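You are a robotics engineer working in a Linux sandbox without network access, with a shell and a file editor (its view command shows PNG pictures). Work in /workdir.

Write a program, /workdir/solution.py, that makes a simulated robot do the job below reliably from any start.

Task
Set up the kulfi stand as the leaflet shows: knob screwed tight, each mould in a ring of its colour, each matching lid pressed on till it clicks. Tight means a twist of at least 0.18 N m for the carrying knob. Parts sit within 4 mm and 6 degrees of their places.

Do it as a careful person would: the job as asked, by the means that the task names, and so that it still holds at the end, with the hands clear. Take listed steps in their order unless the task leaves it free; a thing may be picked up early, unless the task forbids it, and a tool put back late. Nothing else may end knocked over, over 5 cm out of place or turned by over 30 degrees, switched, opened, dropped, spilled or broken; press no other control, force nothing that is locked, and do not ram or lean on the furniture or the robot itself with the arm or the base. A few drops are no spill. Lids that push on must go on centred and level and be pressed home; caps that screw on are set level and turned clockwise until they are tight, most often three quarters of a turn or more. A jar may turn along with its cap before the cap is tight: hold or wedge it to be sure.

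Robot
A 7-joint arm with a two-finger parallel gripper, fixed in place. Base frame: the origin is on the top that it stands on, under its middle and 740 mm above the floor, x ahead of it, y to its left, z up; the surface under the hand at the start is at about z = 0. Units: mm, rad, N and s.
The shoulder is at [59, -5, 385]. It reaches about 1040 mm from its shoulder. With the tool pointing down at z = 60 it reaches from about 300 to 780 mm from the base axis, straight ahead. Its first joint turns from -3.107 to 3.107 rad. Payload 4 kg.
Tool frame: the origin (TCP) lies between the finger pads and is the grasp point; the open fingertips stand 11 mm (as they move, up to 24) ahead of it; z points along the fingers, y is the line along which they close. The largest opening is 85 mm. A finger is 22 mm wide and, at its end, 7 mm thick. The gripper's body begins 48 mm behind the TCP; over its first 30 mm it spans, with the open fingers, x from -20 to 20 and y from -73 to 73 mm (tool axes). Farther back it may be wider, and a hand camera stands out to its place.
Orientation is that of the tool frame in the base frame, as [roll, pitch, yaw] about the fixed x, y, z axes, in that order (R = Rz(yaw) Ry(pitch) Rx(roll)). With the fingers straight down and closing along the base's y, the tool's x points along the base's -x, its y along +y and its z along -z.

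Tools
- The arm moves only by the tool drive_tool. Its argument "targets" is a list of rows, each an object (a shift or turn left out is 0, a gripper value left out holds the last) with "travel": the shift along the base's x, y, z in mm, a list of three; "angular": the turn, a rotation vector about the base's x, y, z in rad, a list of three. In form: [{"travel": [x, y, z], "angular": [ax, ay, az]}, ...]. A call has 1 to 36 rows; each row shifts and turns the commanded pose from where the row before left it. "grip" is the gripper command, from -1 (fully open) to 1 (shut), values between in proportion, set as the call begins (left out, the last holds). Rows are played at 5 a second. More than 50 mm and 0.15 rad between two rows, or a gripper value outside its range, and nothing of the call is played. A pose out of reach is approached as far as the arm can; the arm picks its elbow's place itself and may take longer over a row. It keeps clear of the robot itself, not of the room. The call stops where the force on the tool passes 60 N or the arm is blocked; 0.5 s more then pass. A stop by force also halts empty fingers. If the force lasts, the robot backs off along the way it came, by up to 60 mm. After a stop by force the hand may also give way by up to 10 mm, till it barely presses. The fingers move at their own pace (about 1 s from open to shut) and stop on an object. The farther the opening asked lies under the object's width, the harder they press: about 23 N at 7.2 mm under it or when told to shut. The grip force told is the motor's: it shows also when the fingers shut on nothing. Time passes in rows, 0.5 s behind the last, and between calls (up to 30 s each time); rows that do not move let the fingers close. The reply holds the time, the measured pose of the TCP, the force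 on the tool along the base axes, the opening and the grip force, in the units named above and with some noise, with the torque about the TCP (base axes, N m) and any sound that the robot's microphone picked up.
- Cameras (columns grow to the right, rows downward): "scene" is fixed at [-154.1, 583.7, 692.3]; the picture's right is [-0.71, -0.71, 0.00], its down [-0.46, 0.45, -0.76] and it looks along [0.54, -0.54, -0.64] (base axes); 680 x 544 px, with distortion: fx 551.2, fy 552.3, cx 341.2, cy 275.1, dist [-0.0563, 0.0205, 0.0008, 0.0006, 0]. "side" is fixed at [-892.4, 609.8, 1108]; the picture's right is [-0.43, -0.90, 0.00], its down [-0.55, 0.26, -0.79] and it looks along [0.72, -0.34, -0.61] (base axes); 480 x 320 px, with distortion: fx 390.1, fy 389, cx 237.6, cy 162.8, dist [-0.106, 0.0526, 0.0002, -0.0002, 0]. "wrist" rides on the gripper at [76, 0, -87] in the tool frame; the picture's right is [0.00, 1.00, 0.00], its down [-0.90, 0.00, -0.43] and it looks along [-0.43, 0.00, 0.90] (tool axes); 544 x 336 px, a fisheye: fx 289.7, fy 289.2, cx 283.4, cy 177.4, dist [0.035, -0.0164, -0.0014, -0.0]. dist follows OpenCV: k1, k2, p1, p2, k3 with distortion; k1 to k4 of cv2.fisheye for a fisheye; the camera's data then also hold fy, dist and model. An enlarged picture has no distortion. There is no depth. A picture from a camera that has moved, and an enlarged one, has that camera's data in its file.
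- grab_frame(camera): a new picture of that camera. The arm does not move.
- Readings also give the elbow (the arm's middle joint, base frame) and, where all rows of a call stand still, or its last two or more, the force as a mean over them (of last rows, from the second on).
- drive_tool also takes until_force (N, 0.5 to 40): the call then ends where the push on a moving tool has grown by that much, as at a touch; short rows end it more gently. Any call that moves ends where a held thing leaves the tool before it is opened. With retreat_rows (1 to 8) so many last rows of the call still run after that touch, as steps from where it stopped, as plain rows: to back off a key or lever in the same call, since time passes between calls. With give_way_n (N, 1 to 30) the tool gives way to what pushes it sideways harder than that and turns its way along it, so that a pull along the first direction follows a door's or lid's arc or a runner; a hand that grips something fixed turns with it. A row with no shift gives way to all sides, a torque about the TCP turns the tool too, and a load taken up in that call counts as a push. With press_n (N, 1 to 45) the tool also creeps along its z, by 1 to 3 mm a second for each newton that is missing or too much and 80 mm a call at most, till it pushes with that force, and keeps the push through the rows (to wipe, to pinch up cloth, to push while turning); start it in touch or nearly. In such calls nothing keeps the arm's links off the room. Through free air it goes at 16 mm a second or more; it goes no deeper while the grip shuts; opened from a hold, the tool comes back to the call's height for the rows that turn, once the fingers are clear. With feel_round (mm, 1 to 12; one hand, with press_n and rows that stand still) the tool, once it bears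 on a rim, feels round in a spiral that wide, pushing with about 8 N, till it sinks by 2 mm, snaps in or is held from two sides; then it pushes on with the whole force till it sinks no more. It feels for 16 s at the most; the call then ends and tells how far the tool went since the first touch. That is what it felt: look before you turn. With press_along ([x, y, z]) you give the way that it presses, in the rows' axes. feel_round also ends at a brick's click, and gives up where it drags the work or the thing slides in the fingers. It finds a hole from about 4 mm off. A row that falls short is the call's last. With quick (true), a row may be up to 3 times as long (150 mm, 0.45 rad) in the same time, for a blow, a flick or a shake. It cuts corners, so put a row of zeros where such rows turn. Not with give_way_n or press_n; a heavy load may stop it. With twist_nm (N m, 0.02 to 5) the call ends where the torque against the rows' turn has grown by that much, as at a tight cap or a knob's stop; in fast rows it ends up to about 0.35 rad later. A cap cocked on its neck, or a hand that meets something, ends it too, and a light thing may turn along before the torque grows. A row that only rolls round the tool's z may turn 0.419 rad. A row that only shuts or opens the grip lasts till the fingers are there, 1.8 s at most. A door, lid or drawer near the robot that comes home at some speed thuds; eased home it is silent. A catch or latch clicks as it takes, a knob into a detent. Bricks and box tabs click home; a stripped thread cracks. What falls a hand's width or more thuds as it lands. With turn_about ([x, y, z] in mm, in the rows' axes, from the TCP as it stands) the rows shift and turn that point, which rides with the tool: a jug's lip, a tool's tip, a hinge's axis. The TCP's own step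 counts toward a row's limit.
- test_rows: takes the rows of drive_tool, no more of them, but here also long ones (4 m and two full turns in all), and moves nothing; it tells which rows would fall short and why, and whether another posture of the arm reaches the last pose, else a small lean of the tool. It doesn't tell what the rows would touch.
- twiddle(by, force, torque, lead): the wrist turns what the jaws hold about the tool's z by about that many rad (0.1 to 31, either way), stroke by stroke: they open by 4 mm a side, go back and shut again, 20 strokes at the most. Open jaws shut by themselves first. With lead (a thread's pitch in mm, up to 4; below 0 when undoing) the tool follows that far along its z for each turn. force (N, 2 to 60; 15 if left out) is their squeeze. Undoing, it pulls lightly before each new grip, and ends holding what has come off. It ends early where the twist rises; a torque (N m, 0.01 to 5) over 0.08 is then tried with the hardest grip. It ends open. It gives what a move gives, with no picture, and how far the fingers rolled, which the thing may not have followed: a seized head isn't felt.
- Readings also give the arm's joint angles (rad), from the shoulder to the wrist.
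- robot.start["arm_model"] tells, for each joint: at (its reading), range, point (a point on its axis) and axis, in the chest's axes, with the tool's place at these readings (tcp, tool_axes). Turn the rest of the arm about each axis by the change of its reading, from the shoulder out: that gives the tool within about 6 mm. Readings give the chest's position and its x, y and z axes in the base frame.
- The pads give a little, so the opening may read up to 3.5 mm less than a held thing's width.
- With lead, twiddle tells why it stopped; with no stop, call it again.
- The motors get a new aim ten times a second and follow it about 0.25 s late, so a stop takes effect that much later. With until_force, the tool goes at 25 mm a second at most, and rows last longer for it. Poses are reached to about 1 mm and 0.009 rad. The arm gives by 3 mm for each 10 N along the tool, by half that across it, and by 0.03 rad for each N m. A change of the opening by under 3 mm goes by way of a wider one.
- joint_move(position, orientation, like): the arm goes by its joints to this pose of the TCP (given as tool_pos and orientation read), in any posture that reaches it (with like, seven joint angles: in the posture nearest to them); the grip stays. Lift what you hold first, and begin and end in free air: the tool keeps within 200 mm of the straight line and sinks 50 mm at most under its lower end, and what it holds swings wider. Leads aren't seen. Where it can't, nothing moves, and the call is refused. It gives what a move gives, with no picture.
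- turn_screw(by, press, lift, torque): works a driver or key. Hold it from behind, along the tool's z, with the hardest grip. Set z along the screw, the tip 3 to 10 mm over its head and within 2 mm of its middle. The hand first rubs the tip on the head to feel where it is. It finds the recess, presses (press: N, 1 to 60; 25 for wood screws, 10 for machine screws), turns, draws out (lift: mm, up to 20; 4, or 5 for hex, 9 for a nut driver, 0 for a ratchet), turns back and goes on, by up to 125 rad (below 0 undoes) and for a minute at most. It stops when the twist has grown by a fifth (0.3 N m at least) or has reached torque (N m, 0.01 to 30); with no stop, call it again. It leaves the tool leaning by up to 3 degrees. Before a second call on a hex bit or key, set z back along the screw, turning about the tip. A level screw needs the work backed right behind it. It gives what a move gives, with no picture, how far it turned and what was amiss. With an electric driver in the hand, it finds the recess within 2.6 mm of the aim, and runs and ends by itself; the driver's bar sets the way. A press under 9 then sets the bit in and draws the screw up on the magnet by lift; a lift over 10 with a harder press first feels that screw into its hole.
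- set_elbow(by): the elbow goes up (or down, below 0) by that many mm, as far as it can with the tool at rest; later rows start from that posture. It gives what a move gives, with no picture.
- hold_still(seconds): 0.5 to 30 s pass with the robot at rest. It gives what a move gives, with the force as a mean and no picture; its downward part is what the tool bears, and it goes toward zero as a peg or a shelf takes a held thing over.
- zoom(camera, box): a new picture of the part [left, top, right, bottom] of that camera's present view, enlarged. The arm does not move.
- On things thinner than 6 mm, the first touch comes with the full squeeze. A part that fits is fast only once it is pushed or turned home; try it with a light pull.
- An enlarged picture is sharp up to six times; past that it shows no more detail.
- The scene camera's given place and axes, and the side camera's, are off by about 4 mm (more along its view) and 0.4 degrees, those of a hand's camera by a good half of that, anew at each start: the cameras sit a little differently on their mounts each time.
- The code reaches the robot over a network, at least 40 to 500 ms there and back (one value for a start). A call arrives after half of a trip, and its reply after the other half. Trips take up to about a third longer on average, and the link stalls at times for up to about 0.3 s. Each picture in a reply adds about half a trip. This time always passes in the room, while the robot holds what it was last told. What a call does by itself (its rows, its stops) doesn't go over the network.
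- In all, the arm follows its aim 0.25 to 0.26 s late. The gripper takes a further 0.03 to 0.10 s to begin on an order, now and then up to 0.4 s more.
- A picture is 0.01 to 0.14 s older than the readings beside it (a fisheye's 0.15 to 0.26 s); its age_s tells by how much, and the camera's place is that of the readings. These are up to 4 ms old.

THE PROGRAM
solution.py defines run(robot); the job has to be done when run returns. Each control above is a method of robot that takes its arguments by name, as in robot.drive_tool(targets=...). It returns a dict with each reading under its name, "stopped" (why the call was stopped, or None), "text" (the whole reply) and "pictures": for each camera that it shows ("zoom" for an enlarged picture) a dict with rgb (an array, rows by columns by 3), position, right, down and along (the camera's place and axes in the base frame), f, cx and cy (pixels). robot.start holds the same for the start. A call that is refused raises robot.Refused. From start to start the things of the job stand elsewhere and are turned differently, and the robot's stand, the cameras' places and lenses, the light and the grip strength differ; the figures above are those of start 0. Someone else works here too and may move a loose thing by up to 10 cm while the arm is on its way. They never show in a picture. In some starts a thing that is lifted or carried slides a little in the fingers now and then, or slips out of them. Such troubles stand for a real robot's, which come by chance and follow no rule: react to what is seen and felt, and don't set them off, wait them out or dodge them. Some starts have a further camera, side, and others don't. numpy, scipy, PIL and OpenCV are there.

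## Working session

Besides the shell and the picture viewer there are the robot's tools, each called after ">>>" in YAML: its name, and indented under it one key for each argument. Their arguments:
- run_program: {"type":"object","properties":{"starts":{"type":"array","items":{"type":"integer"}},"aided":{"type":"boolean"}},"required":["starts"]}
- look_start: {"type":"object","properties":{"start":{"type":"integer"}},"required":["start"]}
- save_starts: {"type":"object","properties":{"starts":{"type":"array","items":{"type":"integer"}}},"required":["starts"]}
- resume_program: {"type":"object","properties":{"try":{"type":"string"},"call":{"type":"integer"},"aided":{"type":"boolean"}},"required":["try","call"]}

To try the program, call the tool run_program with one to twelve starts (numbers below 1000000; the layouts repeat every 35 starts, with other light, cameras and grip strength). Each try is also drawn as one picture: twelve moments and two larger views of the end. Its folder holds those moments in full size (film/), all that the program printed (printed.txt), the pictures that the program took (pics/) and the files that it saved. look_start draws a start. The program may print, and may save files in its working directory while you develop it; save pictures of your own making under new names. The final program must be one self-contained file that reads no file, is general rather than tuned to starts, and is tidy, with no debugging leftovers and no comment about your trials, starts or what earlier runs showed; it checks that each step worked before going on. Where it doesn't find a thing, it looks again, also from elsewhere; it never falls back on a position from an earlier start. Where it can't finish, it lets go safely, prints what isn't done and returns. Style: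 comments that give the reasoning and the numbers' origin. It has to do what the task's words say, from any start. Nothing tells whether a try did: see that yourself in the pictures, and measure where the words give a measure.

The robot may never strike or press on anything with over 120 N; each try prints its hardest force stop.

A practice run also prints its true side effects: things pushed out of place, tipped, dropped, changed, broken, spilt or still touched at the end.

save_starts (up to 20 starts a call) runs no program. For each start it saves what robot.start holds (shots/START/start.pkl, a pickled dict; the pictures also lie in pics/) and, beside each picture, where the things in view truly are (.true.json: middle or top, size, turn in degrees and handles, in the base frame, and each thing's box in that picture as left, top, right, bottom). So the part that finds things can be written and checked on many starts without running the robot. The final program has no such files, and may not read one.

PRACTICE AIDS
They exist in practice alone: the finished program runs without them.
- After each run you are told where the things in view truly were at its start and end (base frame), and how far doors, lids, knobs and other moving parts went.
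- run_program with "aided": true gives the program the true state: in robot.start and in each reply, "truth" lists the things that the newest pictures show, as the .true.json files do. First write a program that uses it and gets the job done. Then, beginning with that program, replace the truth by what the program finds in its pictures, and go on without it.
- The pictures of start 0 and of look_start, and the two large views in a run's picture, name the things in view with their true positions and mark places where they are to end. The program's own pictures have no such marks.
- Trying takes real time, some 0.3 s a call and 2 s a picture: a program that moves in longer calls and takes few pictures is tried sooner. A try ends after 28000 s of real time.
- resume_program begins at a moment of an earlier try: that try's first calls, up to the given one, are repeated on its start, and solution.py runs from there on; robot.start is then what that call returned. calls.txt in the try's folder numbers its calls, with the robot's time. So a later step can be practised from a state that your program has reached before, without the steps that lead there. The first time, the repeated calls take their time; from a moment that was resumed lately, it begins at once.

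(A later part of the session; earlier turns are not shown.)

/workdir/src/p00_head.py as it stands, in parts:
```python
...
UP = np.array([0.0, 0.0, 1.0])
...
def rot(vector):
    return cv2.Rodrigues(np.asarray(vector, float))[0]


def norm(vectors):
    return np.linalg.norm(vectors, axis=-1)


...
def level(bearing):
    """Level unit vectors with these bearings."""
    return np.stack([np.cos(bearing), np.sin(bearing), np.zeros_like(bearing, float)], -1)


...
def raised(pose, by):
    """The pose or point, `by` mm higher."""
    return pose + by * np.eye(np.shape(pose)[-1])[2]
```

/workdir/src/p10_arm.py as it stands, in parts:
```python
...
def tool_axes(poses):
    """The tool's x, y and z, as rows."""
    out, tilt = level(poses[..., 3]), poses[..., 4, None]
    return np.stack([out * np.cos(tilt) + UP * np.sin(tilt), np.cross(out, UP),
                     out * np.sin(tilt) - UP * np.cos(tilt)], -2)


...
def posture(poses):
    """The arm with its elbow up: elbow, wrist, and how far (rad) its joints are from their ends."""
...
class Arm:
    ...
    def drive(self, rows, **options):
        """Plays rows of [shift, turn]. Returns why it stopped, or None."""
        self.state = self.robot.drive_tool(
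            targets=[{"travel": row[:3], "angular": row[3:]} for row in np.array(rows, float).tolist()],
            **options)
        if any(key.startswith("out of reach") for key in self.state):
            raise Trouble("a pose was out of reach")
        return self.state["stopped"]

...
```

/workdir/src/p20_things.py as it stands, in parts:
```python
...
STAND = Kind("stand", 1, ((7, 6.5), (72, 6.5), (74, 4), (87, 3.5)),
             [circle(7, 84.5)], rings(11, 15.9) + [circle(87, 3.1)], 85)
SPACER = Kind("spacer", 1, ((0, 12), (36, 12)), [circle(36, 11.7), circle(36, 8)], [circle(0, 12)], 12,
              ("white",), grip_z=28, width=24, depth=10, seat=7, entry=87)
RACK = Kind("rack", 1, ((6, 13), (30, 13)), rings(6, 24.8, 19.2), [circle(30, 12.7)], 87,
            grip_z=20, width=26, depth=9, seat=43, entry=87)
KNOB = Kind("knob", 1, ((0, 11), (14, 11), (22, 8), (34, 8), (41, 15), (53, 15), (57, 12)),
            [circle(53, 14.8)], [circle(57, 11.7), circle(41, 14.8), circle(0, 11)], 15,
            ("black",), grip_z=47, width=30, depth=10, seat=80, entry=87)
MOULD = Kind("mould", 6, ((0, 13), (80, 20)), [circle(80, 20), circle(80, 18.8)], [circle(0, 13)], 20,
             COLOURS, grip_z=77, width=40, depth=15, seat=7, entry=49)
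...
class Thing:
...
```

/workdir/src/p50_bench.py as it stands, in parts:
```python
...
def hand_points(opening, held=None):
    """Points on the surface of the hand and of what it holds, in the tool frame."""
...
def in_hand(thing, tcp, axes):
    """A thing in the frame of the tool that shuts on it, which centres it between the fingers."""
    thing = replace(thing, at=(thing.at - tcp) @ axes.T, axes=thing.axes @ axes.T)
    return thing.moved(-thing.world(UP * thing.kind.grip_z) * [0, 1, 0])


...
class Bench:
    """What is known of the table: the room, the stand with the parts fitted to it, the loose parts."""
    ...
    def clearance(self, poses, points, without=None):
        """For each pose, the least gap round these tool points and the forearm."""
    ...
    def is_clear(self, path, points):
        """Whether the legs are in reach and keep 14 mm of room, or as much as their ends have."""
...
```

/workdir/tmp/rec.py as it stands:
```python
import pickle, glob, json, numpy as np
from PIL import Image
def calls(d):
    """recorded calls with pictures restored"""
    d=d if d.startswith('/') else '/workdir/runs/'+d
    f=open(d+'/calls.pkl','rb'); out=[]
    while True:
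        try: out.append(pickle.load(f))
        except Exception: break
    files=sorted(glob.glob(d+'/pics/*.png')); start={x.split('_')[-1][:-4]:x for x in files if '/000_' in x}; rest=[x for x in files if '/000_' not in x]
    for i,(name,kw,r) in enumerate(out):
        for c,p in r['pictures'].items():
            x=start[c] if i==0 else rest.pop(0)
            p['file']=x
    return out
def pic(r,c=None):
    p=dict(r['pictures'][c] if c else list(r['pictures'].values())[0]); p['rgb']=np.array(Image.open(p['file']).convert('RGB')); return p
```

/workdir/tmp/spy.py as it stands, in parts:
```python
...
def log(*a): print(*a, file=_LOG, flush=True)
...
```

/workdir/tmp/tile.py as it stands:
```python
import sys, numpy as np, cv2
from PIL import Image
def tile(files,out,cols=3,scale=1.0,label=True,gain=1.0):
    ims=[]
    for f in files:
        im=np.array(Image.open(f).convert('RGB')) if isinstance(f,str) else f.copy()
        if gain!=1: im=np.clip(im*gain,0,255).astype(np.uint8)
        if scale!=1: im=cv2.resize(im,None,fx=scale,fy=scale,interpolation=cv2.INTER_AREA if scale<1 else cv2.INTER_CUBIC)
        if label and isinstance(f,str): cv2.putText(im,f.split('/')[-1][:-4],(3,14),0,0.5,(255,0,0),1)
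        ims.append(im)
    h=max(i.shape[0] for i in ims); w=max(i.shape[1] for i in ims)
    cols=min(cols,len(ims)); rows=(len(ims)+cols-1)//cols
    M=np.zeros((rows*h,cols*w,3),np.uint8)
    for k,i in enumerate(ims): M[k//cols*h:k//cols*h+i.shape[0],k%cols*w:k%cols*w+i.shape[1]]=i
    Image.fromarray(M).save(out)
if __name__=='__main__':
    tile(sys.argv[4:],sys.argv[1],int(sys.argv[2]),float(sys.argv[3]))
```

```bash
cd /workdir && cat > tmp/sl.sh <<'E'
#!/bin/bash
# short log: only program notes and stops
grep -v -E "^     recognise|^   seen" /workdir/runs/$1/log.txt | grep -E "^[^#]|force|stop|heard|twist|reach|set_elbow|joint_move" | cut -c1-${2:-200}
E
chmod +x tmp/sl.sh; sed -n '22,400p' runs/016_start14/log.txt | grep -v recognise | sed -e 's/drive_tool //' -e "s/{'camera': 'wrist'.*//" | cut -c1-230
```

```text
#20 {'n': 11, 'd': [105.1, 228.5, -139.6]} t 29.9 [465.4, -23.4, 190.4] F [0.2, -0.2, 0.1] Mz -0.04 w 85.0 q [-0.4  0.6 -0.4  1.9  0.4  0.7  1.6]  
#21 grab_frame 
   stand [465.93 -18.13   0.  ] 22.4 0.60 truth [0.9, 4.9, -0.5, 1.4]
#22 zoom 
#23 {'n': 17, 'd': [0.5, 5.3, -40.4]} t 34.2 [464.3, -17.7, 151.0] F [-0.4, 0.6, -0.5] Mz -0.03 w 85.0 q [ 0.   0.6  0.1  2.  -0.1  0.6  0.1]  
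#24 grab_frame 
   stand [531.46 -22.7    0.  ] 23.1 0.73 truth [0.5, -3.7, -0.5, 1.1]
#25 zoom 
#26 {'n': 18, 'd': [67.2, -5.0, 19.0]} t 39.1 [530.8, -22.2, 168.9] F [0.0, 0.4, -0.5] Mz -0.03 w 85.0 q [ 0.4  0.7  0.6  1.8 -0.6  0.8 -1.4]  
#27 grab_frame 
   stand [526.31 -20.78   0.  ] 23.4 0.65 truth [-4.7, -1.8, -0.5, 1.4]
#28 zoom 
calibrate [10.62  2.34 -0.    7.57 -2.78  3.72] [ 1.93  0.93 -1.29] 0.39647168059424326
#29 {'n': 3, 'd': [-4.5, 1.4, 21.1]} t 40.6 [526.4, -21.7, 191.1] F [-0.3, 0.2, 0.2] Mz -0.03 w 85.0 q [ 0.4  0.7  0.7  1.8 -0.5  0.9 -1.4]  
#30 grab_frame 
   stand [526.24 -20.66   0.  ] 23.5 0.64 truth [-4.8, -1.7, -0.5, 1.5]
#31 zoom 
#32 {'n': 18, 'd': [-0.2, 1.0, -41.1]} t 45.0 [527.7, -18.7, 150.1] F [0.3, 0.8, -0.1] Mz 0.0 w 85.0 q [ 0.   0.7  0.1  1.8 -0.1  0.7  0.1]  
#33 grab_frame 
   stand [533.86 -22.2    0.  ] 23.4 0.60 truth [2.9, -3.2, -0.5, 1.4]
#34 zoom 
#35 {'n': 18, 'd': [6.2, -3.5, 19.9]} t 49.3 [531.6, -22.7, 169.6] F [-0.1, -0.9, -0.2] Mz -0.02 w 85.0 q [-0.3  0.7 -0.4  1.7  0.4  0.8  1.6]  
#36 grab_frame 
   stand [532.6  -14.62   0.  ] 23.4 0.62 truth [1.6, 4.4, -0.5, 1.4]
#37 zoom 
calibrate [-0.22  0.38  0.   -3.67  0.56  4.74] [ 0.39 -0.76  0.69] 0.8786231884057971
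found 17 15 [(np.float64(-45.0), np.int64(736)), (np.float64(45.0), np.int64(740)), (np.float64(135.0), np.float64(100.56072547082172))]
   errors [('stand', [65.7, 4.2]), ('white spacer', [0.6, 1.0]), ('rack', [0.6, 0.5]), ('black knob', [0.2, 0.7]), ('pink mould', [-0.8, 0.5]), ('pink mould', [-0.4, -0.3]), ('yellow mould', [-0.1, -0.8]), ('yellow mould', [0.8, 0
#38 {'grip': 0.0117647058823529, 'n': 1, 'd': [0.0, 0.0, 0.0]} t 57.5 [532.0, -22.9, 169.6] F [0.3, -0.5, -0.3] Mz 0.02 w 42.3 q [-0.3  0.7 -0.4  1.7  0.4  0.8  1.6]  
pick white spacer [ 356.63 -196.02    0.  ] merit 27.4 [ 356.63 -196.02   42.13    1.77    0.  ]
#39 {'n': 9, 'd': [-175.4, -173.1, -44.6]} t 59.9 [357.3, -196.9, 123.7] F [0.0, -0.7, 0.2] Mz 0.05 w 42.3 q [-0.8  0.7 -0.3  2.1  0.5  0.4  1.8]  
#40 grab_frame 
   seen black knob [ 377.17 -126.91    0.  ] shift 1.2 err [-0.8, 0.1, -0.5]
   seen white spacer [ 355.32 -196.34    0.  ] shift 1.3 err [-0.7, 0.7, 0.0]
   seen yellow lid [ 451.55 -210.27    0.  ] shift 1.9 err [-1.5, 0.7, -0.5]
   seen pink lid [ 569.68 -139.48    0.  ] shift 15.5 err [-15.3, 0.5, -0.5]
#41 {'n': 5, 'd': [-2.0, 0.6, -57.3]} t 61.9 [355.2, -195.8, 69.1] F [0.0, 0.2, 0.3] Mz 0.02 w 42.3 q [-0.7  0.8 -0.2  2.2  0.6  0.2  1.8]  
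#42 {'n': 1, 'd': [0.1, -0.4, -1.9]} t 62.7 [354.6, -196.7, 67.3] F [-0.1, 0.0, 0.7] Mz -0.02 w 42.3 q [-0.7  0.8 -0.2  2.2  0.6  0.2  1.8]  
#43 {'until_force': 6, 'n': 2, 'd': [0.7, 0.4, -25.2]} t 64.2 [355.2, -196.1, 42.3] F [-0.7, -0.2, 0.3] Mz -0.01 w 42.3 q [-0.7  0.9 -0.1  2.2  0.6  0.2  1.7]  
#44 {'grip': 1.0, 'n': 1, 'd': [0.0, 0.0, 0.0]} t 65.4 [355.3, -196.3, 42.6] F [0.2, -0.1, 0.1] Mz 0.01 w 24.0 q [-0.7  0.9 -0.1  2.2  0.6  0.2  1.7]  
#45 {'n': 3, 'd': [0.0, 0.0, 18.0]} t 66.6 [355.5, -196.0, 60.2] F [0.0, 0.9, 0.1] Mz 0.02 w 24.0 q [-0.7  0.8 -0.2  2.2  0.6  0.2  1.8]  
place white spacer [530.67 -18.78   7.  ] merit 20.8 [530.62 -18.75  49.6    1.79   0.  ]
#46 {'n': 12, 'd': [175.1, 177.2, 86.4]} t 69.6 [531.7, -17.1, 147.9] F [-0.2, -0.9, -0.6] Mz -0.02 w 24.0 q [-0.3  0.8 -0.4  1.7  0.4  0.7  1.5]  
#47 zoom 
   held white spacer moved [-0.86 -0.51  0.38] axis [0.02 0.   0.  ] 0.84 err [-0.5, 0.5, -0.1]
   stand [530.17 -19.     0.  ] 23.6 0.81 truth [-0.8, -0.0, -0.5, 1.6]
#48 {'n': 4, 'd': [-1.1, -1.9, -13.9]} t 71.1 [529.7, -19.0, 133.3] F [-0.1, -0.3, -0.1] Mz 0.01 w 24.0 q [-0.3  0.8 -0.4  1.7  0.4  0.7  1.5]  
#49 {'n': 1, 'd': [0.7, 0.2, 0.5]} t 71.8 [530.9, -18.0, 133.2] F [-1.1, -0.7, -0.9] Mz 0.05 w 24.0 q [-0.3  0.8 -0.4  1.7  0.4  0.7  1.5]  
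#50 {'n': 1, 'd': [-0.1, -0.5, 0.5]} t 72.6 [530.8, -19.4, 134.3] F [0.6, -0.3, -0.9] Mz 0.01 w 24.0 q [-0.3  0.8 -0.4  1.7  0.4  0.7  1.5]  
#51 {'n': 1, 'd': [-0.0, 0.4, -0.2]} t 73.4 [531.7, -18.9, 133.2] F [0.7, -0.7, 0.5] Mz 0.0 w 24.0 q [-0.3  0.8 -0.4  1.7  0.4  0.7  1.5]  
#52 {'n': 1, 'd': [-0.7, 0.1, 0.5]} t 74.1 [531.5, -18.9, 133.3] F [-0.9, 0.6, -0.4] Mz 0.0 w 24.0 q [-0.3  0.8 -0.4  1.7  0.4  0.7  1.5]  
#53 {'n': 1, 'd': [-0.5, 0.1, 0.5]} t 74.9 [530.7, -19.0, 134.6] F [-0.6, 1.1, 0.4] Mz 0.01 w 24.0 q [-0.3  0.8 -0.4  1.7  0.4  0.7  1.5]  
#54 {'until_force': 5, 'n': 4, 'd': [0.0, 0.0, -87.6]} t 79.0 [530.1, -19.1, 49.8] F [0.9, 1.4, 2.6] Mz 0.02 w 24.0 q [-0.2  0.9 -0.3  1.8  0.5  0.5  1.5]  
   inserted -0.2 None
#55 {'grip': 0.24705882352941178, 'n': 1, 'd': [0.0, 0.0, 0.0]} t 79.9 [530.0, -19.0, 48.6] F [0.1, 0.4, -0.4] Mz 0.02 w 31.8 q [-0.2  0.9 -0.3  1.8  0.5  0.5  1.5]  
#56 {'n': 6, 'd': [0.0, 0.0, 113.4]} t 81.7 [529.7, -18.8, 159.5] F [0.6, -0.1, -0.9] Mz -0.03 w 31.8 q [-0.3  0.7 -0.4  1.7  0.4  0.7  1.5]  
#57 zoom 
   stand [530.37 -18.64   0.  ] 23.6 0.81 truth [-0.6, 0.4, -0.5, 1.6]
   fitted white spacer [-0.39 -0.34  0.02] [-0.01 -0.01] 0.93 err [-0.1, 0.3, 0.0]
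   done white spacer clicked False truth ([-0.1, 0.3, 0.0], {'centre': [530.0, -19.0, 25.0], 'yaw': 68.0, 'tilt': 0, 'foot_top_z': [7.0, 43.0]})
#58 {'grip': -0.03529411764705892, 'n': 1, 'd': [0.0, 0.0, 0.0]} t 82.8 [529.7, -18.8, 159.3] F [-0.2, 0.4, 1.1] Mz 0.0 w 43.9 q [-0.3  0.7 -0.4  1.7  0.4  0.7  1.5]  
pick rack [335.59 177.51   0.  ] merit 27.4 [335.59 177.51  35.01   1.75   0.  ]
#59 {'n': 10, 'd': [-194.1, 196.3, -34.3]} t 85.4 [338.4, 176.7, 123.0] F [-0.3, 0.5, 0.0] Mz -0.01 w 43.9 q [ 0.4  0.6 -0.2  2.2  0.4  0.3  0.8]  
#60 grab_frame 
   seen rack [334.41 177.49   0.  ] shift 1.2 err [-0.6, 0.5, 0.0, -0.4]
#61 {'n': 5, 'd': [-4.0, 0.8, -62.9]} t 87.4 [333.2, 176.5, 61.2] F [0.6, -0.7, 0.1] Mz 0.02 w 43.9 q [ 0.5  0.8 -0.1  2.3  0.4  0.1  0.8]  
#62 {'n': 1, 'd': [0.8, 0.7, -0.8]} t 88.1 [334.0, 177.1, 60.1] F [-0.2, 0.6, 0.4] Mz -0.01 w 43.9 q [ 0.5  0.8 -0.1  2.3  0.4  0.1  0.8]  
#63 {'until_force': 6, 'n': 2, 'd': [0.4, 0.4, -25.1]} t 89.8 [335.3, 177.0, 35.3] F [0.1, 0.5, 0.7] Mz 0.04 w 43.9 q [ 0.6  0.9 -0.   2.3  0.4  0.   0.8]  
#64 {'grip': 1.0, 'n': 1, 'd': [0.0, 0.0, 0.0]} t 91.0 [335.4, 177.0, 35.5] F [-0.5, 0.1, 0.0] Mz -0.01 w 25.9 q [ 0.6  0.9 -0.   2.3  0.4  0.   0.8]  
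#65 {'n': 3, 'd': [0.0, 0.0, 18.0]} t 92.2 [334.5, 178.0, 53.4] F [0.2, -0.3, -0.5] Mz -0.02 w 25.9 q [ 0.5  0.8 -0.   2.3  0.4  0.1  0.8]  
place rack [530.37 -18.64  43.  ] merit 23.9 [530.55 -19.27  78.5    1.9    0.  ]
#66 {'n': 13, 'd': [196.1, -197.3, 86.1]} t 95.4 [529.8, -19.9, 139.3] F [-0.1, 0.0, -1.6] Mz -0.01 w 25.9 q [-0.3  0.8 -0.4  1.8  0.4  0.7  1.6]  
#67 zoom 
   held rack moved [-0.78 -0.75  1.24] axis [-0. -0.  0.] 0.83 err [-0.8, -0.3, -1.4, -0.4]
   stand [530.05 -18.81   0.  ] 23.4 0.68 truth [-0.9, 0.2, -0.5, 1.4]
#68 {'n': 4, 'd': [0.9, 1.4, -11.6]} t 96.9 [530.7, -18.2, 129.0] F [-1.3, 0.5, -0.1] Mz 0.03 w 25.9 q [-0.3  0.8 -0.4  1.8  0.4  0.7  1.6]  
#69 {'n': 1, 'd': [0.0, -0.3, -0.9]} t 97.6 [530.5, -18.3, 127.9] F [-0.2, -0.8, 0.4] Mz -0.01 w 25.9 q [-0.3  0.8 -0.4  1.8  0.4  0.7  1.6]  
#70 {'until_force': 5, 'n': 3, 'd': [0.0, 0.0, -51.2]} t 100.2 [530.4, -18.7, 78.4] F [-1.1, -0.3, 1.4] Mz -0.01 w 25.9 q [-0.3  0.9 -0.3  1.8  0.5  0.6  1.5]  
   inserted -1.3 None
#71 {'grip': 0.19999999999999996, 'n': 1, 'd': [0.0, 0.0, 0.0]} t 101.2 [530.3, -18.5, 77.3] F [-0.3, -0.9, 0.3] Mz -0.03 w 33.4 q [-0.3  0.9 -0.3  1.8  0.5  0.6  1.5]  
#72 {'n': 5, 'd': [0.0, 0.0, 84.7]} t 102.8 [530.9, -20.6, 161.7] F [0.7, -0.4, -0.1] Mz -0.02 w 33.4 q [-0.3  0.7 -0.4  1.7  0.4  0.8  1.6]  
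#73 zoom 
   stand [530.18 -18.54   0.  ] 23.5 0.72 truth [-0.8, 0.5, -0.5, 1.5]
   fitted rack [-0.03 -0.08 -0.99] [0. 0.] 0.95 err [0.2, 0.3, -1.0, 0.5]
   done rack clicked False truth ([0.2, 0.3, -1.0, 0.5], {'centre': [530.0, -19.0, 58.0], 'yaw': 83.0, 'tilt': 0, 'foot_top_z': [43.0, 73.0]})
   rings ['pink', 'green', 'yellow', 'pink', 'green', 'yellow']
#74 {'grip': -0.12941176470588234, 'n': 1, 'd': [0.0, 0.0, 0.0]} t 104.2 [530.9, -20.6, 161.5] F [-0.4, -0.8, -0.5] Mz -0.02 w 48.8 q [-0.3  0.7 -0.4  1.7  0.4  0.8  1.6]  
pick black knob [ 377.17 -126.91    0.  ] merit 27.4 [ 377.17 -126.91   60.71    1.84    0.  ]
#75 {'n': 8, 'd': [-153.7, -106.3, -36.5]} t 106.5 [376.7, -126.4, 125.2] F [-0.5, -0.7, -0.2] Mz 0.01 w 48.6 q [-0.6  0.6 -0.3  2.2  0.5  0.4  1.7]  
#76 grab_frame 
   seen black knob [ 377.37 -126.27    0.  ] shift 0.7 err [-0.6, 0.7, -0.5]
   seen yellow lid [ 451.83 -209.07    0.  ] shift 1.2 err [-1.2, 1.9, -0.5]
   seen pink lid [ 583.25 -139.7     0.  ] shift 13.6 err [-1.7, 0.3, -0.5]
#77 {'n': 4, 'd': [0.7, 0.1, -38.8]} t 108.1 [376.5, -125.8, 85.6] F [0.0, -0.5, 0.1] Mz 0.01 w 48.6 q [-0.5  0.7 -0.2  2.2  0.6  0.3  1.6]  
#78 {'until_force': 6, 'n': 1, 'd': [0.9, -0.5, -24.9]} t 109.7 [377.9, -126.8, 60.5] F [0.2, -0.3, -0.1] Mz 0.01 w 48.6 q [-0.5  0.8 -0.2  2.2  0.6  0.2  1.6]  
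#79 {'grip': 1.0, 'n': 1, 'd': [0.0, 0.0, 0.0]} t 111.0 [377.0, -126.4, 60.3] F [0.1, 0.5, 0.5] Mz -0.01 w 30.1 q [-0.5  0.8 -0.1  2.2  0.6  0.2  1.6]  
#80 {'n': 3, 'd': [0.0, 0.0, 18.0]} t 112.2 [377.8, -125.5, 78.5] F [0.0, -0.2, -0.7] Mz -0.06 w 30.1 q [-0.5  0.8 -0.2  2.2  0.6  0.2  1.6]  
place black knob [530.18 -18.54  80.  ] merit 27.4 [530.26 -18.54 140.3    1.79   0.  ]
#81 {'n': 11, 'd': [152.5, 107.0, 85.8]} t 115.0 [531.9, -20.6, 163.8] F [0.4, -0.5, -0.3] Mz -0.03 w 30.1 q [-0.3  0.7 -0.4  1.7  0.4  0.8  1.5]  
#82 zoom 
   held black knob moved [-0.57 -0.85  0.38] axis [ 0.01 -0.    0.  ] 0.96 err [-0.9, -0.2, -0.4]
   stand [529.89 -18.65   0.  ] 23.4 0.71 truth [-1.1, 0.4, -0.5, 1.4]
#83 {'n': 4, 'd': [-1.1, 2.2, -12.1]} t 116.5 [530.0, -18.0, 152.1] F [0.9, -0.3, -0.2] Mz 0.02 w 30.1 q [-0.3  0.8 -0.4  1.7  0.4  0.7  1.5]  
#84 {'n': 1, 'd': [0.7, -0.2, -0.3]} t 117.3 [530.1, -18.0, 152.3] F [-0.2, -0.4, -0.5] Mz -0.02 w 30.1 q [-0.3  0.8 -0.4  1.7  0.4  0.7  1.5]  
#85 {'n': 1, 'd': [0.7, -0.2, -0.4]} t 118.0 [530.9, -17.3, 152.3] F [-0.2, -0.1, -1.0] Mz -0.03 w 30.1 q [-0.3  0.8 -0.4  1.7  0.4  0.7  1.5]  
#86 {'n': 1, 'd': [0.1, -0.7, -0.4]} t 118.8 [530.7, -17.3, 150.9] F [-0.4, 0.3, -0.4] Mz 0.01 w 30.1 q [-0.3  0.8 -0.4  1.7  0.4  0.7  1.5]  
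#87 {'n': 1, 'd': [0.3, -0.7, 0.5]} t 119.6 [530.7, -18.8, 152.2] F [0.5, 0.7, -0.9] Mz -0.01 w 30.1 q [-0.3  0.8 -0.4  1.7  0.4  0.7  1.5]  
#88 {'n': 1, 'd': [0.3, 0.3, -0.4]} t 120.3 [530.8, -17.3, 151.8] F [1.1, 0.1, 0.2] Mz -0.05 w 30.1 q [-0.3  0.8 -0.4  1.7  0.4  0.7  1.5]  
#89 {'until_force': 5, 'n': 1, 'd': [0.0, 0.0, -14.1]} t 121.7 [530.7, -18.3, 140.6] F [-0.4, -2.3, -1.6] Mz 0.03 w 30.1 q [-0.3  0.8 -0.4  1.7  0.4  0.7  1.5] stopped in row 1: the force on the tool changed by as much as was aske
   inserted -0.1 None
#90 {'twist_nm': 0.12, 'turn_about': [-0.9579232310695716, -0.3286792552437596, -13.673700483383016], 'n': 12, 'd': [0.0, 0.0, -0.7]} t 125.2 [528.3, -18.4, 140.0] F [-1.0, -2.6, -4.2] Mz 0.05 w 30.1 q [ 0.5  0.9  0.8  1.8 -0.8  0
   turned 0.57 ([1.9, -0.6, 0.5], {'centre': [528.0, -18.0, 108.0], 'yaw': -147.0, 'tilt': 0, 'foot_top_z': [80.0, 137.0]})
#91 {'grip': 0.10588235294117643, 'n': 1, 'd': [0.0, 0.0, 0.0]} t 126.5 [528.5, -18.3, 140.1] F [-0.2, 0.0, -0.2] Mz 0.01 w 38.3 q [ 0.5  0.9  0.8  1.8 -0.8  0.9 -1.1]  
#92 {'n': 3, 'd': [0.7, -0.3, -0.1]} t 127.7 [530.2, -18.4, 139.3] F [0.2, -0.1, 0.7] Mz 0.0 w 38.3 q [ 0.5  0.9  0.8  1.8 -0.8  0.9 -1.1]  
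#93 {'n': 11, 'd': [0.0, 0.0, 0.0]} t 131.0 [529.8, -19.4, 140.3] F [0.3, -0.1, -0.1] Mz -0.01 w 38.3 q [-0.4  0.8 -0.5  1.8  0.5  0.7  1.4]  
#94 {'grip': 1.0, 'n': 1, 'd': [0.0, 0.0, 0.0]} t 132.1 [528.8, -19.2, 140.2] F [-2.6, -0.3, 1.6] Mz 0.01 w 29.9 q [-0.4  0.8 -0.5  1.8  0.5  0.7  1.4]  
#95 {'twist_nm': 0.12, 'turn_about': [-0.11920218348427625, 0.4889231996899106, -13.875327227922668], 'n': 12, 'd': [0.0, 0.0, -0.7]} t 135.5 [529.0, -16.6, 139.4] F [-3.3, 0.4, 0.1] Mz 0.02 w 29.9 q [ 0.4  0.8  0.7  1.8 -0.7  0.8
   turned 1.15 ([1.9, -0.6, 0.5], {'centre': [528.0, -18.0, 108.0], 'yaw': 7.0, 'tilt': 0, 'foot_top_z': [79.0, 136.0]})
#96 {'grip': 0.10588235294117643, 'n': 1, 'd': [0.0, 0.0, 0.0]} t 136.4 [530.5, -16.5, 139.3] F [0.1, -0.2, -0.4] Mz 0.03 w 38.5 q [ 0.4  0.8  0.7  1.8 -0.7  0.8 -1.2]  
#97 {'n': 3, 'd': [-1.7, -0.5, -0.1]} t 137.6 [529.1, -17.8, 139.2] F [0.4, -0.3, 0.2] Mz 0.01 w 38.5 q [ 0.4  0.8  0.7  1.8 -0.7  0.8 -1.2]  
#98 {'n': 11, 'd': [0.0, 0.0, 0.0]} t 140.8 [527.8, -17.2, 139.2] F [-0.4, 0.1, -0.6] Mz 0.03 w 38.5 q [-0.5  0.9 -0.7  1.7  0.8  0.8  1.2]  
#99 {'n': 1, 'd': [0.7, 0.1, 0.0]} t 141.6 [528.0, -17.1, 139.2] F [0.3, -0.1, -0.8] Mz -0.01 w 38.5 q [-0.5  0.9 -0.7  1.7  0.8  0.8  1.2]  
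#100 {'grip': 1.0, 'n': 1, 'd': [0.0, 0.0, 0.0]} t 142.8 [528.2, -17.0, 139.4] F [-0.3, 0.8, 0.2] Mz 0.01 w 29.9 q [-0.5  0.9 -0.7  1.7  0.8  0.8  1.2]  
#101 {'twist_nm': 0.12, 'turn_about': [0.00840439841499574, -0.16309511411344957, -13.874502415668758], 'n': 11, 'd': [0.0, 0.0, -0.7]} t 145.8 [528.3, -18.5, 138.4] F [-2.2, -2.0, 3.6] Mz 0.03 w 29.9 q [ 0.2  0.7  0.3  1.8 -0.4  
   turned 1.67 ([1.9, -0.6, 1.5], {'centre': [528.0, -18.0, 107.0], 'yaw': 178.0, 'tilt': 0, 'foot_top_z': [78.0, 135.0]})
#102 {'grip': 0.10588235294117643, 'n': 1, 'd': [0.0, 0.0, 0.0]} t 147.3 [529.1, -18.1, 137.5] F [0.8, 0.3, -0.2] Mz 0.03 w 38.2 q [ 0.2  0.7  0.3  1.8 -0.4  0.7 -1.2]  
#103 {'n': 3, 'd': [-0.8, -0.3, 0.7]} t 148.5 [527.7, -18.2, 138.8] F [0.2, 0.1, -0.1] Mz 0.02 w 38.2 q [ 0.2  0.7  0.3  1.8 -0.4  0.7 -1.2]  
#104 {'n': 10, 'd': [0.0, 0.0, 0.0]} t 151.5 [529.5, -18.4, 138.5] F [0.1, -0.5, -0.3] Mz -0.03 w 38.2 q [-0.6  1.  -0.9  1.7  0.9  0.9  1. ]  
#105 set_elbow {'by': 300} t 154.1 [529.1, -17.9, 138.9] F [-0.2, 0.1, -0.1] Mz -0.01 w 38.2 q [-0.1  0.7 -0.1  1.8  0.1  0.7  1.7]  {'out of reach, approached as far as the arm can': 'row 1'}
#106 {'grip': 1.0, 'n': 1, 'd': [0.0, 0.0, 0.0]} t 155.2 [528.6, -17.9, 139.1] F [-1.9, -1.0, 0.8] Mz -0.01 w 29.5 q [-0.1  0.7 -0.1  1.8  0.1  0.7  1.7]  
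#107 {'twist_nm': 0.12, 'turn_about': [0.02834641304878005, -0.4404656984363129, -14.575523594723052], 'n': 11, 'd': [0.0, 0.0, -0.7]} t 158.3 [528.5, -17.7, 138.3] F [-2.8, 0.7, 2.0] Mz 0.02 w 29.5 q [ 0.6  1.   1.2  1.8 -1.1  1.
   turned 2.20 ([1.9, -0.6, 2.5], {'centre': [528.0, -18.0, 106.0], 'yaw': -11.0, 'tilt': 0, 'foot_top_z': [78.0, 135.0]})
#108 {'grip': 0.10588235294117643, 'n': 1, 'd': [0.0, 0.0, 0.0]} t 159.3 [528.6, -17.9, 137.2] F [-0.7, -0.8, 0.0] Mz 0.03 w 38.1 q [ 0.6  1.   1.2  1.8 -1.1  1.1 -0.6]  
#109 {'n': 3, 'd': [-0.0, 0.7, 0.2]} t 160.4 [528.5, -17.9, 137.2] F [0.0, -0.5, 0.4] Mz 0.01 w 38.1 q [ 0.6  1.   1.2  1.8 -1.1  1.1 -0.6]  
#110 {'n': 10, 'd': [0.0, 0.0, 0.0]} t 163.4 [527.8, -16.8, 137.1] F [0.0, -0.4, -0.2] Mz 0.0 w 38.1 q [-0.2  0.8 -0.3  1.8  0.3  0.7  1.5]  
#111 {'grip': 1.0, 'n': 1, 'd': [0.0, 0.0, 0.0]} t 164.5 [528.1, -16.8, 137.1] F [0.5, 0.3, 1.1] Mz 0.03 w 30.2 q [-0.2  0.8 -0.3  1.8  0.3  0.7  1.5]  
#112 {'twist_nm': 0.12, 'turn_about': [0.1133546997140229, -0.4709883957043637, -13.373628234571726], 'n': 12, 'd': [0.0, 0.0, -0.7]} t 168.1 [528.1, -18.6, 136.5] F [-0.6, 0.8, 2.4] Mz 0.03 w 30.2 q [ 0.5  0.9  1.   1.8 -0.9  1. 
   turned 2.77 ([1.9, -0.6, 3.5], {'centre': [528.0, -18.0, 105.0], 'yaw': 142.0, 'tilt': 0, 'foot_top_z': [77.0, 134.0]})
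#113 {'grip': 0.10588235294117643, 'n': 1, 'd': [0.0, 0.0, 0.0]} t 169.0 [528.2, -18.6, 135.4] F [0.1, -0.6, -0.2] Mz -0.02 w 38.4 q [ 0.5  0.9  1.   1.8 -0.9  1.  -1. ]  
#114 {'n': 3, 'd': [0.1, 0.5, 1.4]} t 170.2 [528.3, -18.9, 136.9] F [0.6, 0.5, 0.2] Mz -0.01 w 38.4 q [ 0.5  0.9  1.   1.8 -0.9  1.  -1. ]  
#115 {'n': 11, 'd': [0.0, 0.0, 0.0]} t 173.4 [528.4, -19.2, 138.6] F [0.1, -0.1, 0.0] Mz 0.01 w 38.4 q [-0.3  0.8 -0.4  1.8  0.4  0.7  1.4]  
#116 {'n': 1, 'd': [-0.1, 0.8, -1.2]} t 174.1 [527.4, -17.9, 137.0] F [-0.2, 0.9, -0.8] Mz 0.07 w 38.4 q [-0.3  0.8 -0.4  1.8  0.4  0.7  1.4]  
#117 {'grip': 1.0, 'n': 1, 'd': [0.0, 0.0, 0.0]} t 175.3 [528.2, -17.6, 136.9] F [1.4, 0.0, -0.3] Mz 0.0 w 29.5 q [-0.3  0.8 -0.4  1.8  0.4  0.7  1.4]  
#118 {'twist_nm': 0.12, 'turn_about': [0.1693762782530257, -0.46721868331936633, -13.77037048133397], 'n': 12, 'd': [0.0, 0.0, -0.7]} t 178.6 [528.4, -17.9, 136.0] F [0.1, 1.8, 1.7] Mz 0.0 w 30.0 q [ 0.4  0.8  0.7  1.8 -0.8  0.8 -
   turned 3.34 ([1.9, -0.6, 3.5], {'centre': [528.0, -18.0, 105.0], 'yaw': -64.0, 'tilt': 0, 'foot_top_z': [76.0, 133.0]})
#119 {'grip': 0.10588235294117643, 'n': 1, 'd': [0.0, 0.0, 0.0]} t 179.6 [528.1, -19.0, 134.5] F [0.4, -0.9, 0.4] Mz -0.02 w 38.1 q [ 0.4  0.8  0.7  1.8 -0.7  0.8 -1.1]  
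#120 {'n': 3, 'd': [0.5, 1.7, 1.4]} t 180.7 [528.0, -17.5, 136.6] F [0.4, 0.6, 0.1] Mz -0.02 w 38.1 q [ 0.4  0.8  0.7  1.8 -0.8  0.8 -1.1]  
#121 {'n': 11, 'd': [0.0, 0.0, 0.0]} t 184.0 [528.7, -17.0, 136.5] F [0.2, -0.1, -1.0] Mz -0.01 w 38.1 q [-0.3  0.8 -0.4  1.8  0.5  0.7  1.4]  
#122 {'grip': 1.0, 'n': 1, 'd': [0.0, 0.0, 0.0]} t 185.2 [528.3, -17.2, 136.6] F [-1.1, 0.7, 0.4] Mz -0.03 w 29.7 q [-0.3  0.8 -0.4  1.8  0.5  0.7  1.4]  
#123 {'twist_nm': 0.12, 'turn_about': [0.10790232663998722, -0.13551757965589672, -14.363938742551227], 'n': 12, 'd': [0.0, 0.0, -0.7]} t 188.5 [528.4, -18.3, 135.7] F [-0.7, -2.1, 1.4] Mz 0.05 w 29.7 q [ 0.4  0.8  0.7  1.8 -0.7  
   turned 3.92 ([1.9, -0.6, 4.5], {'centre': [528.0, -18.0, 104.0], 'yaw': 89.0, 'tilt': 0, 'foot_top_z': [76.0, 133.0]})
#124 {'grip': 0.10588235294117643, 'n': 1, 'd': [0.0, 0.0, 0.0]} t 189.5 [528.9, -17.5, 134.6] F [-0.4, 0.1, 0.5] Mz 0.02 w 38.1 q [ 0.4  0.8  0.7  1.8 -0.7  0.8 -1.2]  
#125 {'n': 3, 'd': [-0.5, -0.6, 0.4]} t 190.7 [528.3, -17.7, 135.7] F [0.6, -0.4, 0.1] Mz 0.06 w 38.1 q [ 0.4  0.8  0.7  1.8 -0.7  0.8 -1.2]  
#126 {'n': 11, 'd': [0.0, 0.0, 0.0]} t 193.9 [527.3, -18.8, 135.3] F [-0.3, 1.1, -0.4] Mz 0.03 w 38.1 q [-0.6  0.9 -0.9  1.7  0.9  0.9  1.1]  
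#127 set_elbow {'by': 300} t 196.1 [527.4, -18.8, 135.8] F [-0.6, 0.9, 0.6] Mz 0.01 w 38.1 q [-0.2  0.8 -0.2  1.8  0.2  0.7  1.6]  {'out of reach, approached as far as the arm can': 'row 1'}
#128 {'n': 1, 'd': [0.7, 0.5, -0.5]} t 196.8 [528.2, -17.8, 134.9] F [0.2, 0.0, -1.3] Mz -0.01 w 38.1 q [-0.2  0.8 -0.2  1.8  0.2  0.7  1.6]  
#129 {'grip': 1.0, 'n': 1, 'd': [0.0, 0.0, 0.0]} t 198.0 [528.6, -18.0, 135.8] F [1.2, -0.8, -0.2] Mz 0.03 w 29.4 q [-0.2  0.8 -0.2  1.8  0.2  0.7  1.6]  
#130 {'twist_nm': 0.12, 'turn_about': [-0.00454665548727462, -0.09976414620797058, -14.464441885524337], 'n': 11, 'd': [0.0, 0.0, -0.7]} t 201.1 [528.4, -17.5, 135.4] F [-2.6, 0.2, 4.5] Mz -0.01 w 29.4 q [ 0.5  0.9  0.9  1.8 -0.9 
   turned 4.44 ([1.9, -0.6, 5.5], {'centre': [528.0, -18.0, 103.0], 'yaw': -100.0, 'tilt': 0, 'foot_top_z': [75.0, 132.0]})
#131 {'grip': 0.10588235294117643, 'n': 1, 'd': [0.0, 0.0, 0.0]} t 202.5 [528.4, -17.4, 135.3] F [0.0, 0.2, -0.7] Mz 0.01 w 38.0 q [ 0.5  0.9  0.9  1.8 -0.9  0.9 -0.7]  
#132 {'n': 3, 'd': [0.1, 0.1, -0.7]} t 203.6 [529.2, -16.8, 133.1] F [-0.1, 0.9, 0.8] Mz -0.01 w 38.0 q [ 0.5  0.9  0.9  1.8 -0.9  0.9 -0.8]  
#133 {'n': 10, 'd': [0.0, 0.0, 0.0]} t 206.6 [528.7, -16.7, 132.7] F [-0.6, -0.3, 0.7] Mz 0.0 w 38.0 q [-0.3  0.8 -0.4  1.8  0.4  0.7  1.4]  
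#134 {'grip': 1.0, 'n': 1, 'd': [0.0, 0.0, 0.0]} t 207.8 [528.3, -16.5, 133.8] F [-0.8, 0.7, 1.5] Mz -0.01 w 29.8 q [-0.3  0.8 -0.4  1.8  0.4  0.7  1.4]  
#135 {'twist_nm': 0.12, 'turn_about': [0.015549800443068307, -0.8013347597231864, -12.858774183070324], 'n': 12, 'd': [0.0, 0.0, -0.7]} t 211.1 [527.9, -18.7, 133.0] F [-1.4, -0.8, -0.4] Mz -0.06 w 29.8 q [ 0.4  0.9  0.8  1.8 -0.8
   turned 5.02 ([1.9, -0.6, 5.5], {'centre': [528.0, -18.0, 103.0], 'yaw': 53.0, 'tilt': 0, 'foot_top_z': [74.0, 131.0]})
#136 {'grip': 0.10588235294117643, 'n': 1, 'd': [0.0, 0.0, 0.0]} t 212.0 [528.0, -18.6, 133.2] F [-0.1, 0.6, -0.4] Mz 0.0 w 38.7 q [ 0.4  0.9  0.8  1.8 -0.8  0.8 -1.1]  
#137 {'n': 3, 'd': [0.2, 0.7, 0.7]} t 213.2 [528.2, -18.6, 133.0] F [0.0, -0.3, 0.1] Mz -0.02 w 38.7 q [ 0.5  0.9  0.8  1.8 -0.8  0.8 -1.1]  
#138 {'n': 11, 'd': [0.0, 0.0, 0.0]} t 216.4 [528.9, -18.2, 132.1] F [-1.1, -0.9, 0.5] Mz 0.02 w 38.7 q [-0.3  0.8 -0.4  1.8  0.5  0.7  1.4]  
#139 {'n': 1, 'd': [-0.5, 0.2, 1.2]} t 217.2 [529.8, -17.7, 133.7] F [0.1, 0.2, 0.4] Mz -0.03 w 38.7 q [-0.3  0.8 -0.4  1.8  0.5  0.7  1.4]  
#140 {'n': 1, 'd': [-1.1, -0.1, 0.1]} t 218.0 [527.4, -18.3, 133.4] F [-0.9, -0.2, 0.7] Mz -0.01 w 38.7 q [-0.3  0.8 -0.4  1.8  0.5  0.7  1.4]  
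#141 {'grip': 1.0, 'n': 1, 'd': [0.0, 0.0, 0.0]} t 219.1 [528.5, -18.3, 133.6] F [3.2, 0.5, 1.0] Mz 0.01 w 30.1 q [-0.3  0.8 -0.4  1.8  0.5  0.7  1.4]  
#142 {'twist_nm': 0.12, 'turn_about': [0.013903974151276088, 0.4583205206061862, -13.450999885947937], 'n': 36, 'd': [0.0, 0.0, -0.7]} t 226.9 [527.1, -16.9, 132.8] F [-2.4, -1.8, -0.7] Mz 0.03 w 30.1 q [ 0.3  0.8  0.5  1.8 -0.6  
   turned 5.59 ([2.9, -1.6, 6.5], {'centre': [527.0, -17.0, 102.0], 'yaw': -153.0, 'tilt': 0, 'foot_top_z': [73.0, 130.0]})
#143 {'grip': 0.10588235294117643, 'n': 1, 'd': [0.0, 0.0, 0.0]} t 227.8 [527.3, -16.6, 134.2] F [-0.4, 0.1, -0.1] Mz -0.01 w 38.1 q [ 0.3  0.8  0.5  1.8 -0.6  0.7 -1.3]  
#144 {'n': 3, 'd': [-0.3, -0.7, -1.1]} t 229.0 [526.8, -17.4, 132.9] F [-0.1, -0.4, -1.1] Mz 0.02 w 38.1 q [ 0.3  0.8  0.5  1.8 -0.6  0.7 -1.3]  
#145 {'n': 11, 'd': [0.0, 0.0, 0.0]} t 232.3 [527.7, -17.9, 133.3] F [0.1, 0.0, 0.0] Mz 0.02 w 38.1 q [-0.4  0.8 -0.6  1.8  0.7  0.8  1.2]  
#146 {'grip': 1.0, 'n': 1, 'd': [0.0, 0.0, 0.0]} t 233.5 [527.0, -18.2, 133.0] F [-2.6, -0.1, 0.6] Mz 0.01 w 29.4 q [-0.4  0.8 -0.6  1.8  0.7  0.8  1.2]  
#147 {'twist_nm': 0.12, 'turn_about': [-0.14256277102811055, 0.8418972088308649, -13.650210040895672], 'n': 36, 'd': [0.0, 0.0, -0.7]} t 239.6 [526.4, -17.0, 132.5] F [0.1, -0.5, -0.1] Mz -0.12 w 29.4 q [ 0.   0.7  0.1  1.8 -0.1  
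   turned 6.00 ([2.9, -1.6, 7.5], {'centre': [527.0, -17.0, 101.0], 'yaw': 60.0, 'tilt': 0, 'foot_top_z': [73.0, 130.0]})
#148 {'n': 1, 'd': [0.0, 0.0, -0.4]} t 240.4 [526.4, -17.0, 132.5] F [-0.3, 0.1, 2.6] Mz 0.09 w 29.4 q [ 0.   0.7  0.1  1.8 -0.1  0.6 -0.7]  
#149 {'n': 1, 'd': [0.0, 0.0, -0.4]} t 241.1 [526.4, -17.0, 132.5] F [0.2, -0.5, 3.2] Mz 0.12 w 29.4 q [ 0.   0.7  0.1  1.8 -0.1  0.6 -0.7]  
#150 {'n': 1, 'd': [0.0, 0.0, -0.4]} t 241.9 [526.5, -17.0, 132.5] F [-3.0, 0.1, 6.0] Mz 0.17 w 29.4 q [ 0.   0.7  0.1  1.8 -0.1  0.6 -0.8]  
#151 {'n': 1, 'd': [0.0, 0.0, 0.0]} t 242.6 [526.5, -17.0, 132.5] F [-2.2, 0.4, 5.1] Mz 0.2 w 29.4 q [ 0.   0.7  0.1  1.8 -0.1  0.6 -0.8]  
#152 {'n': 1, 'd': [0.0, 0.0, 0.0]} t 243.4 [526.5, -17.0, 132.5] F [-1.9, 0.0, 6.0] Mz 0.18 w 29.4 q [ 0.   0.7  0.1  1.8 -0.2  0.6 -0.8]  
#153 {'n': 1, 'd': [0.0, 0.0, 0.0]} t 244.1 [526.6, -17.0, 132.5] F [-2.9, 1.5, 4.8] Mz 0.3 w 29.4 q [ 0.1  0.7  0.1  1.8 -0.2  0.6 -0.8]  
#154 {'n': 1, 'd': [0.0, 0.0, -0.4]} t 244.9 [526.6, -16.9, 132.5] F [-0.6, 2.3, 4.8] Mz 0.37 w 29.4 q [ 0.1  0.7  0.2  1.8 -0.2  0.6 -0.9]  
   tight [-0.12, 0.09, 0.12, 0.17, 0.2, 0.18, 0.3, 0.37]
#155 {'grip': 0.10588235294117643, 'n': 1, 'd': [0.0, 0.0, 0.0]} t 246.3 [526.5, -17.0, 132.4] F [-0.2, -0.2, -0.1] Mz 0.0 w 38.1 q [ 0.1  0.7  0.2  1.8 -0.2  0.6 -0.9]  
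#156 {'n': 5, 'd': [0.0, 0.0, 72.6]} t 247.8 [527.7, -15.0, 205.2] F [0.3, -0.6, -0.5] Mz 0.0 w 38.1 q [ 0.1  0.6  0.2  1.7 -0.2  0.8 -0.9]  
#157 zoom 
   stand [526.44 -16.8    0.  ] 25.5 0.76 truth [-0.6, 1.2, -0.5, 1.5]
   fitted black knob [ 0.21 -0.46  0.71] [0.01 0.  ] 0.93 err [-0.3, -0.5, 1.2]
   done black knob clicked False truth ([-0.3, -0.5, 1.2], {'centre': [527.0, -17.0, 101.0], 'yaw': 45.0, 'tilt': 0, 'foot_top_z': [73.0, 130.0]})
#158 {'grip': -0.3647058823529412, 'n': 1, 'd': [0.0, 0.0, 0.0]} t 249.3 [527.6, -15.0, 205.0] F [0.4, 0.0, 0.1] Mz 0.02 w 57.9 q [ 0.1  0.6  0.2  1.7 -0.2  0.8 -0.9]  
pick yellow mould [553.87  90.17   0.  ] merit 27.1 [553.87  90.17  84.64  -1.52   0.  ]
#159 {'n': 7, 'd': [26.3, 105.2, -65.4]} t 251.3 [552.3, 87.2, 139.0] F [-0.7, 0.0, -0.1] Mz 0.01 w 57.9 q [ 0.4  0.8  0.3  1.7 -0.3  0.7 -1.4]  
#160 grab_frame 
   seen yellow mould [553.96  89.75   0.  ] shift 0.4 err [-0.0, -1.3, 0.0]
   seen pink mould [644.17  31.1    0.  ] shift 0.4 err [-0.8, 0.1, 0.0]
#161 {'n': 4, 'd': [1.7, 2.5, -31.5]} t 252.9 [555.7, 88.4, 108.3] F [-0.6, 0.6, 1.2] Mz -0.01 w 57.9 q [ 0.3  0.8  0.3  1.7 -0.3  0.7 -1.4]  
#162 {'n': 1, 'd': [-1.2, 0.9, -0.6]} t 253.6 [553.8, 90.8, 106.5] F [-0.2, 0.6, 0.1] Mz -0.02 w 57.9 q [ 0.4  0.8  0.3  1.7 -0.3  0.7 -1.4]  
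#163 {'until_force': 6, 'n': 1, 'd': [0.2, -1.1, -21.9]} t 255.1 [555.2, 89.3, 85.5] F [1.2, 0.3, 0.3] Mz -0.01 w 57.9 q [ 0.3  0.9  0.3  1.7 -0.3  0.6 -1.4]  
#164 {'grip': 1.0, 'n': 1, 'd': [0.0, 0.0, 0.0]} t 256.9 [554.9, 90.1, 85.5] F [0.3, 0.6, 0.2] Mz -0.04 w 38.2 q [ 0.3  0.9  0.3  1.7 -0.3  0.6 -1.4]  
#165 {'n': 3, 'd': [0.0, 0.0, 18.0]} t 258.1 [554.8, 90.7, 103.4] F [-0.3, 0.1, 0.0] Mz 0.01 w 38.2 q [ 0.3  0.9  0.3  1.7 -0.3  0.7 -1.4]  
place yellow mould [577.53 -51.92   7.  ] merit 27.1 [577.52 -51.58  92.5   -1.15  -0.  ]
```

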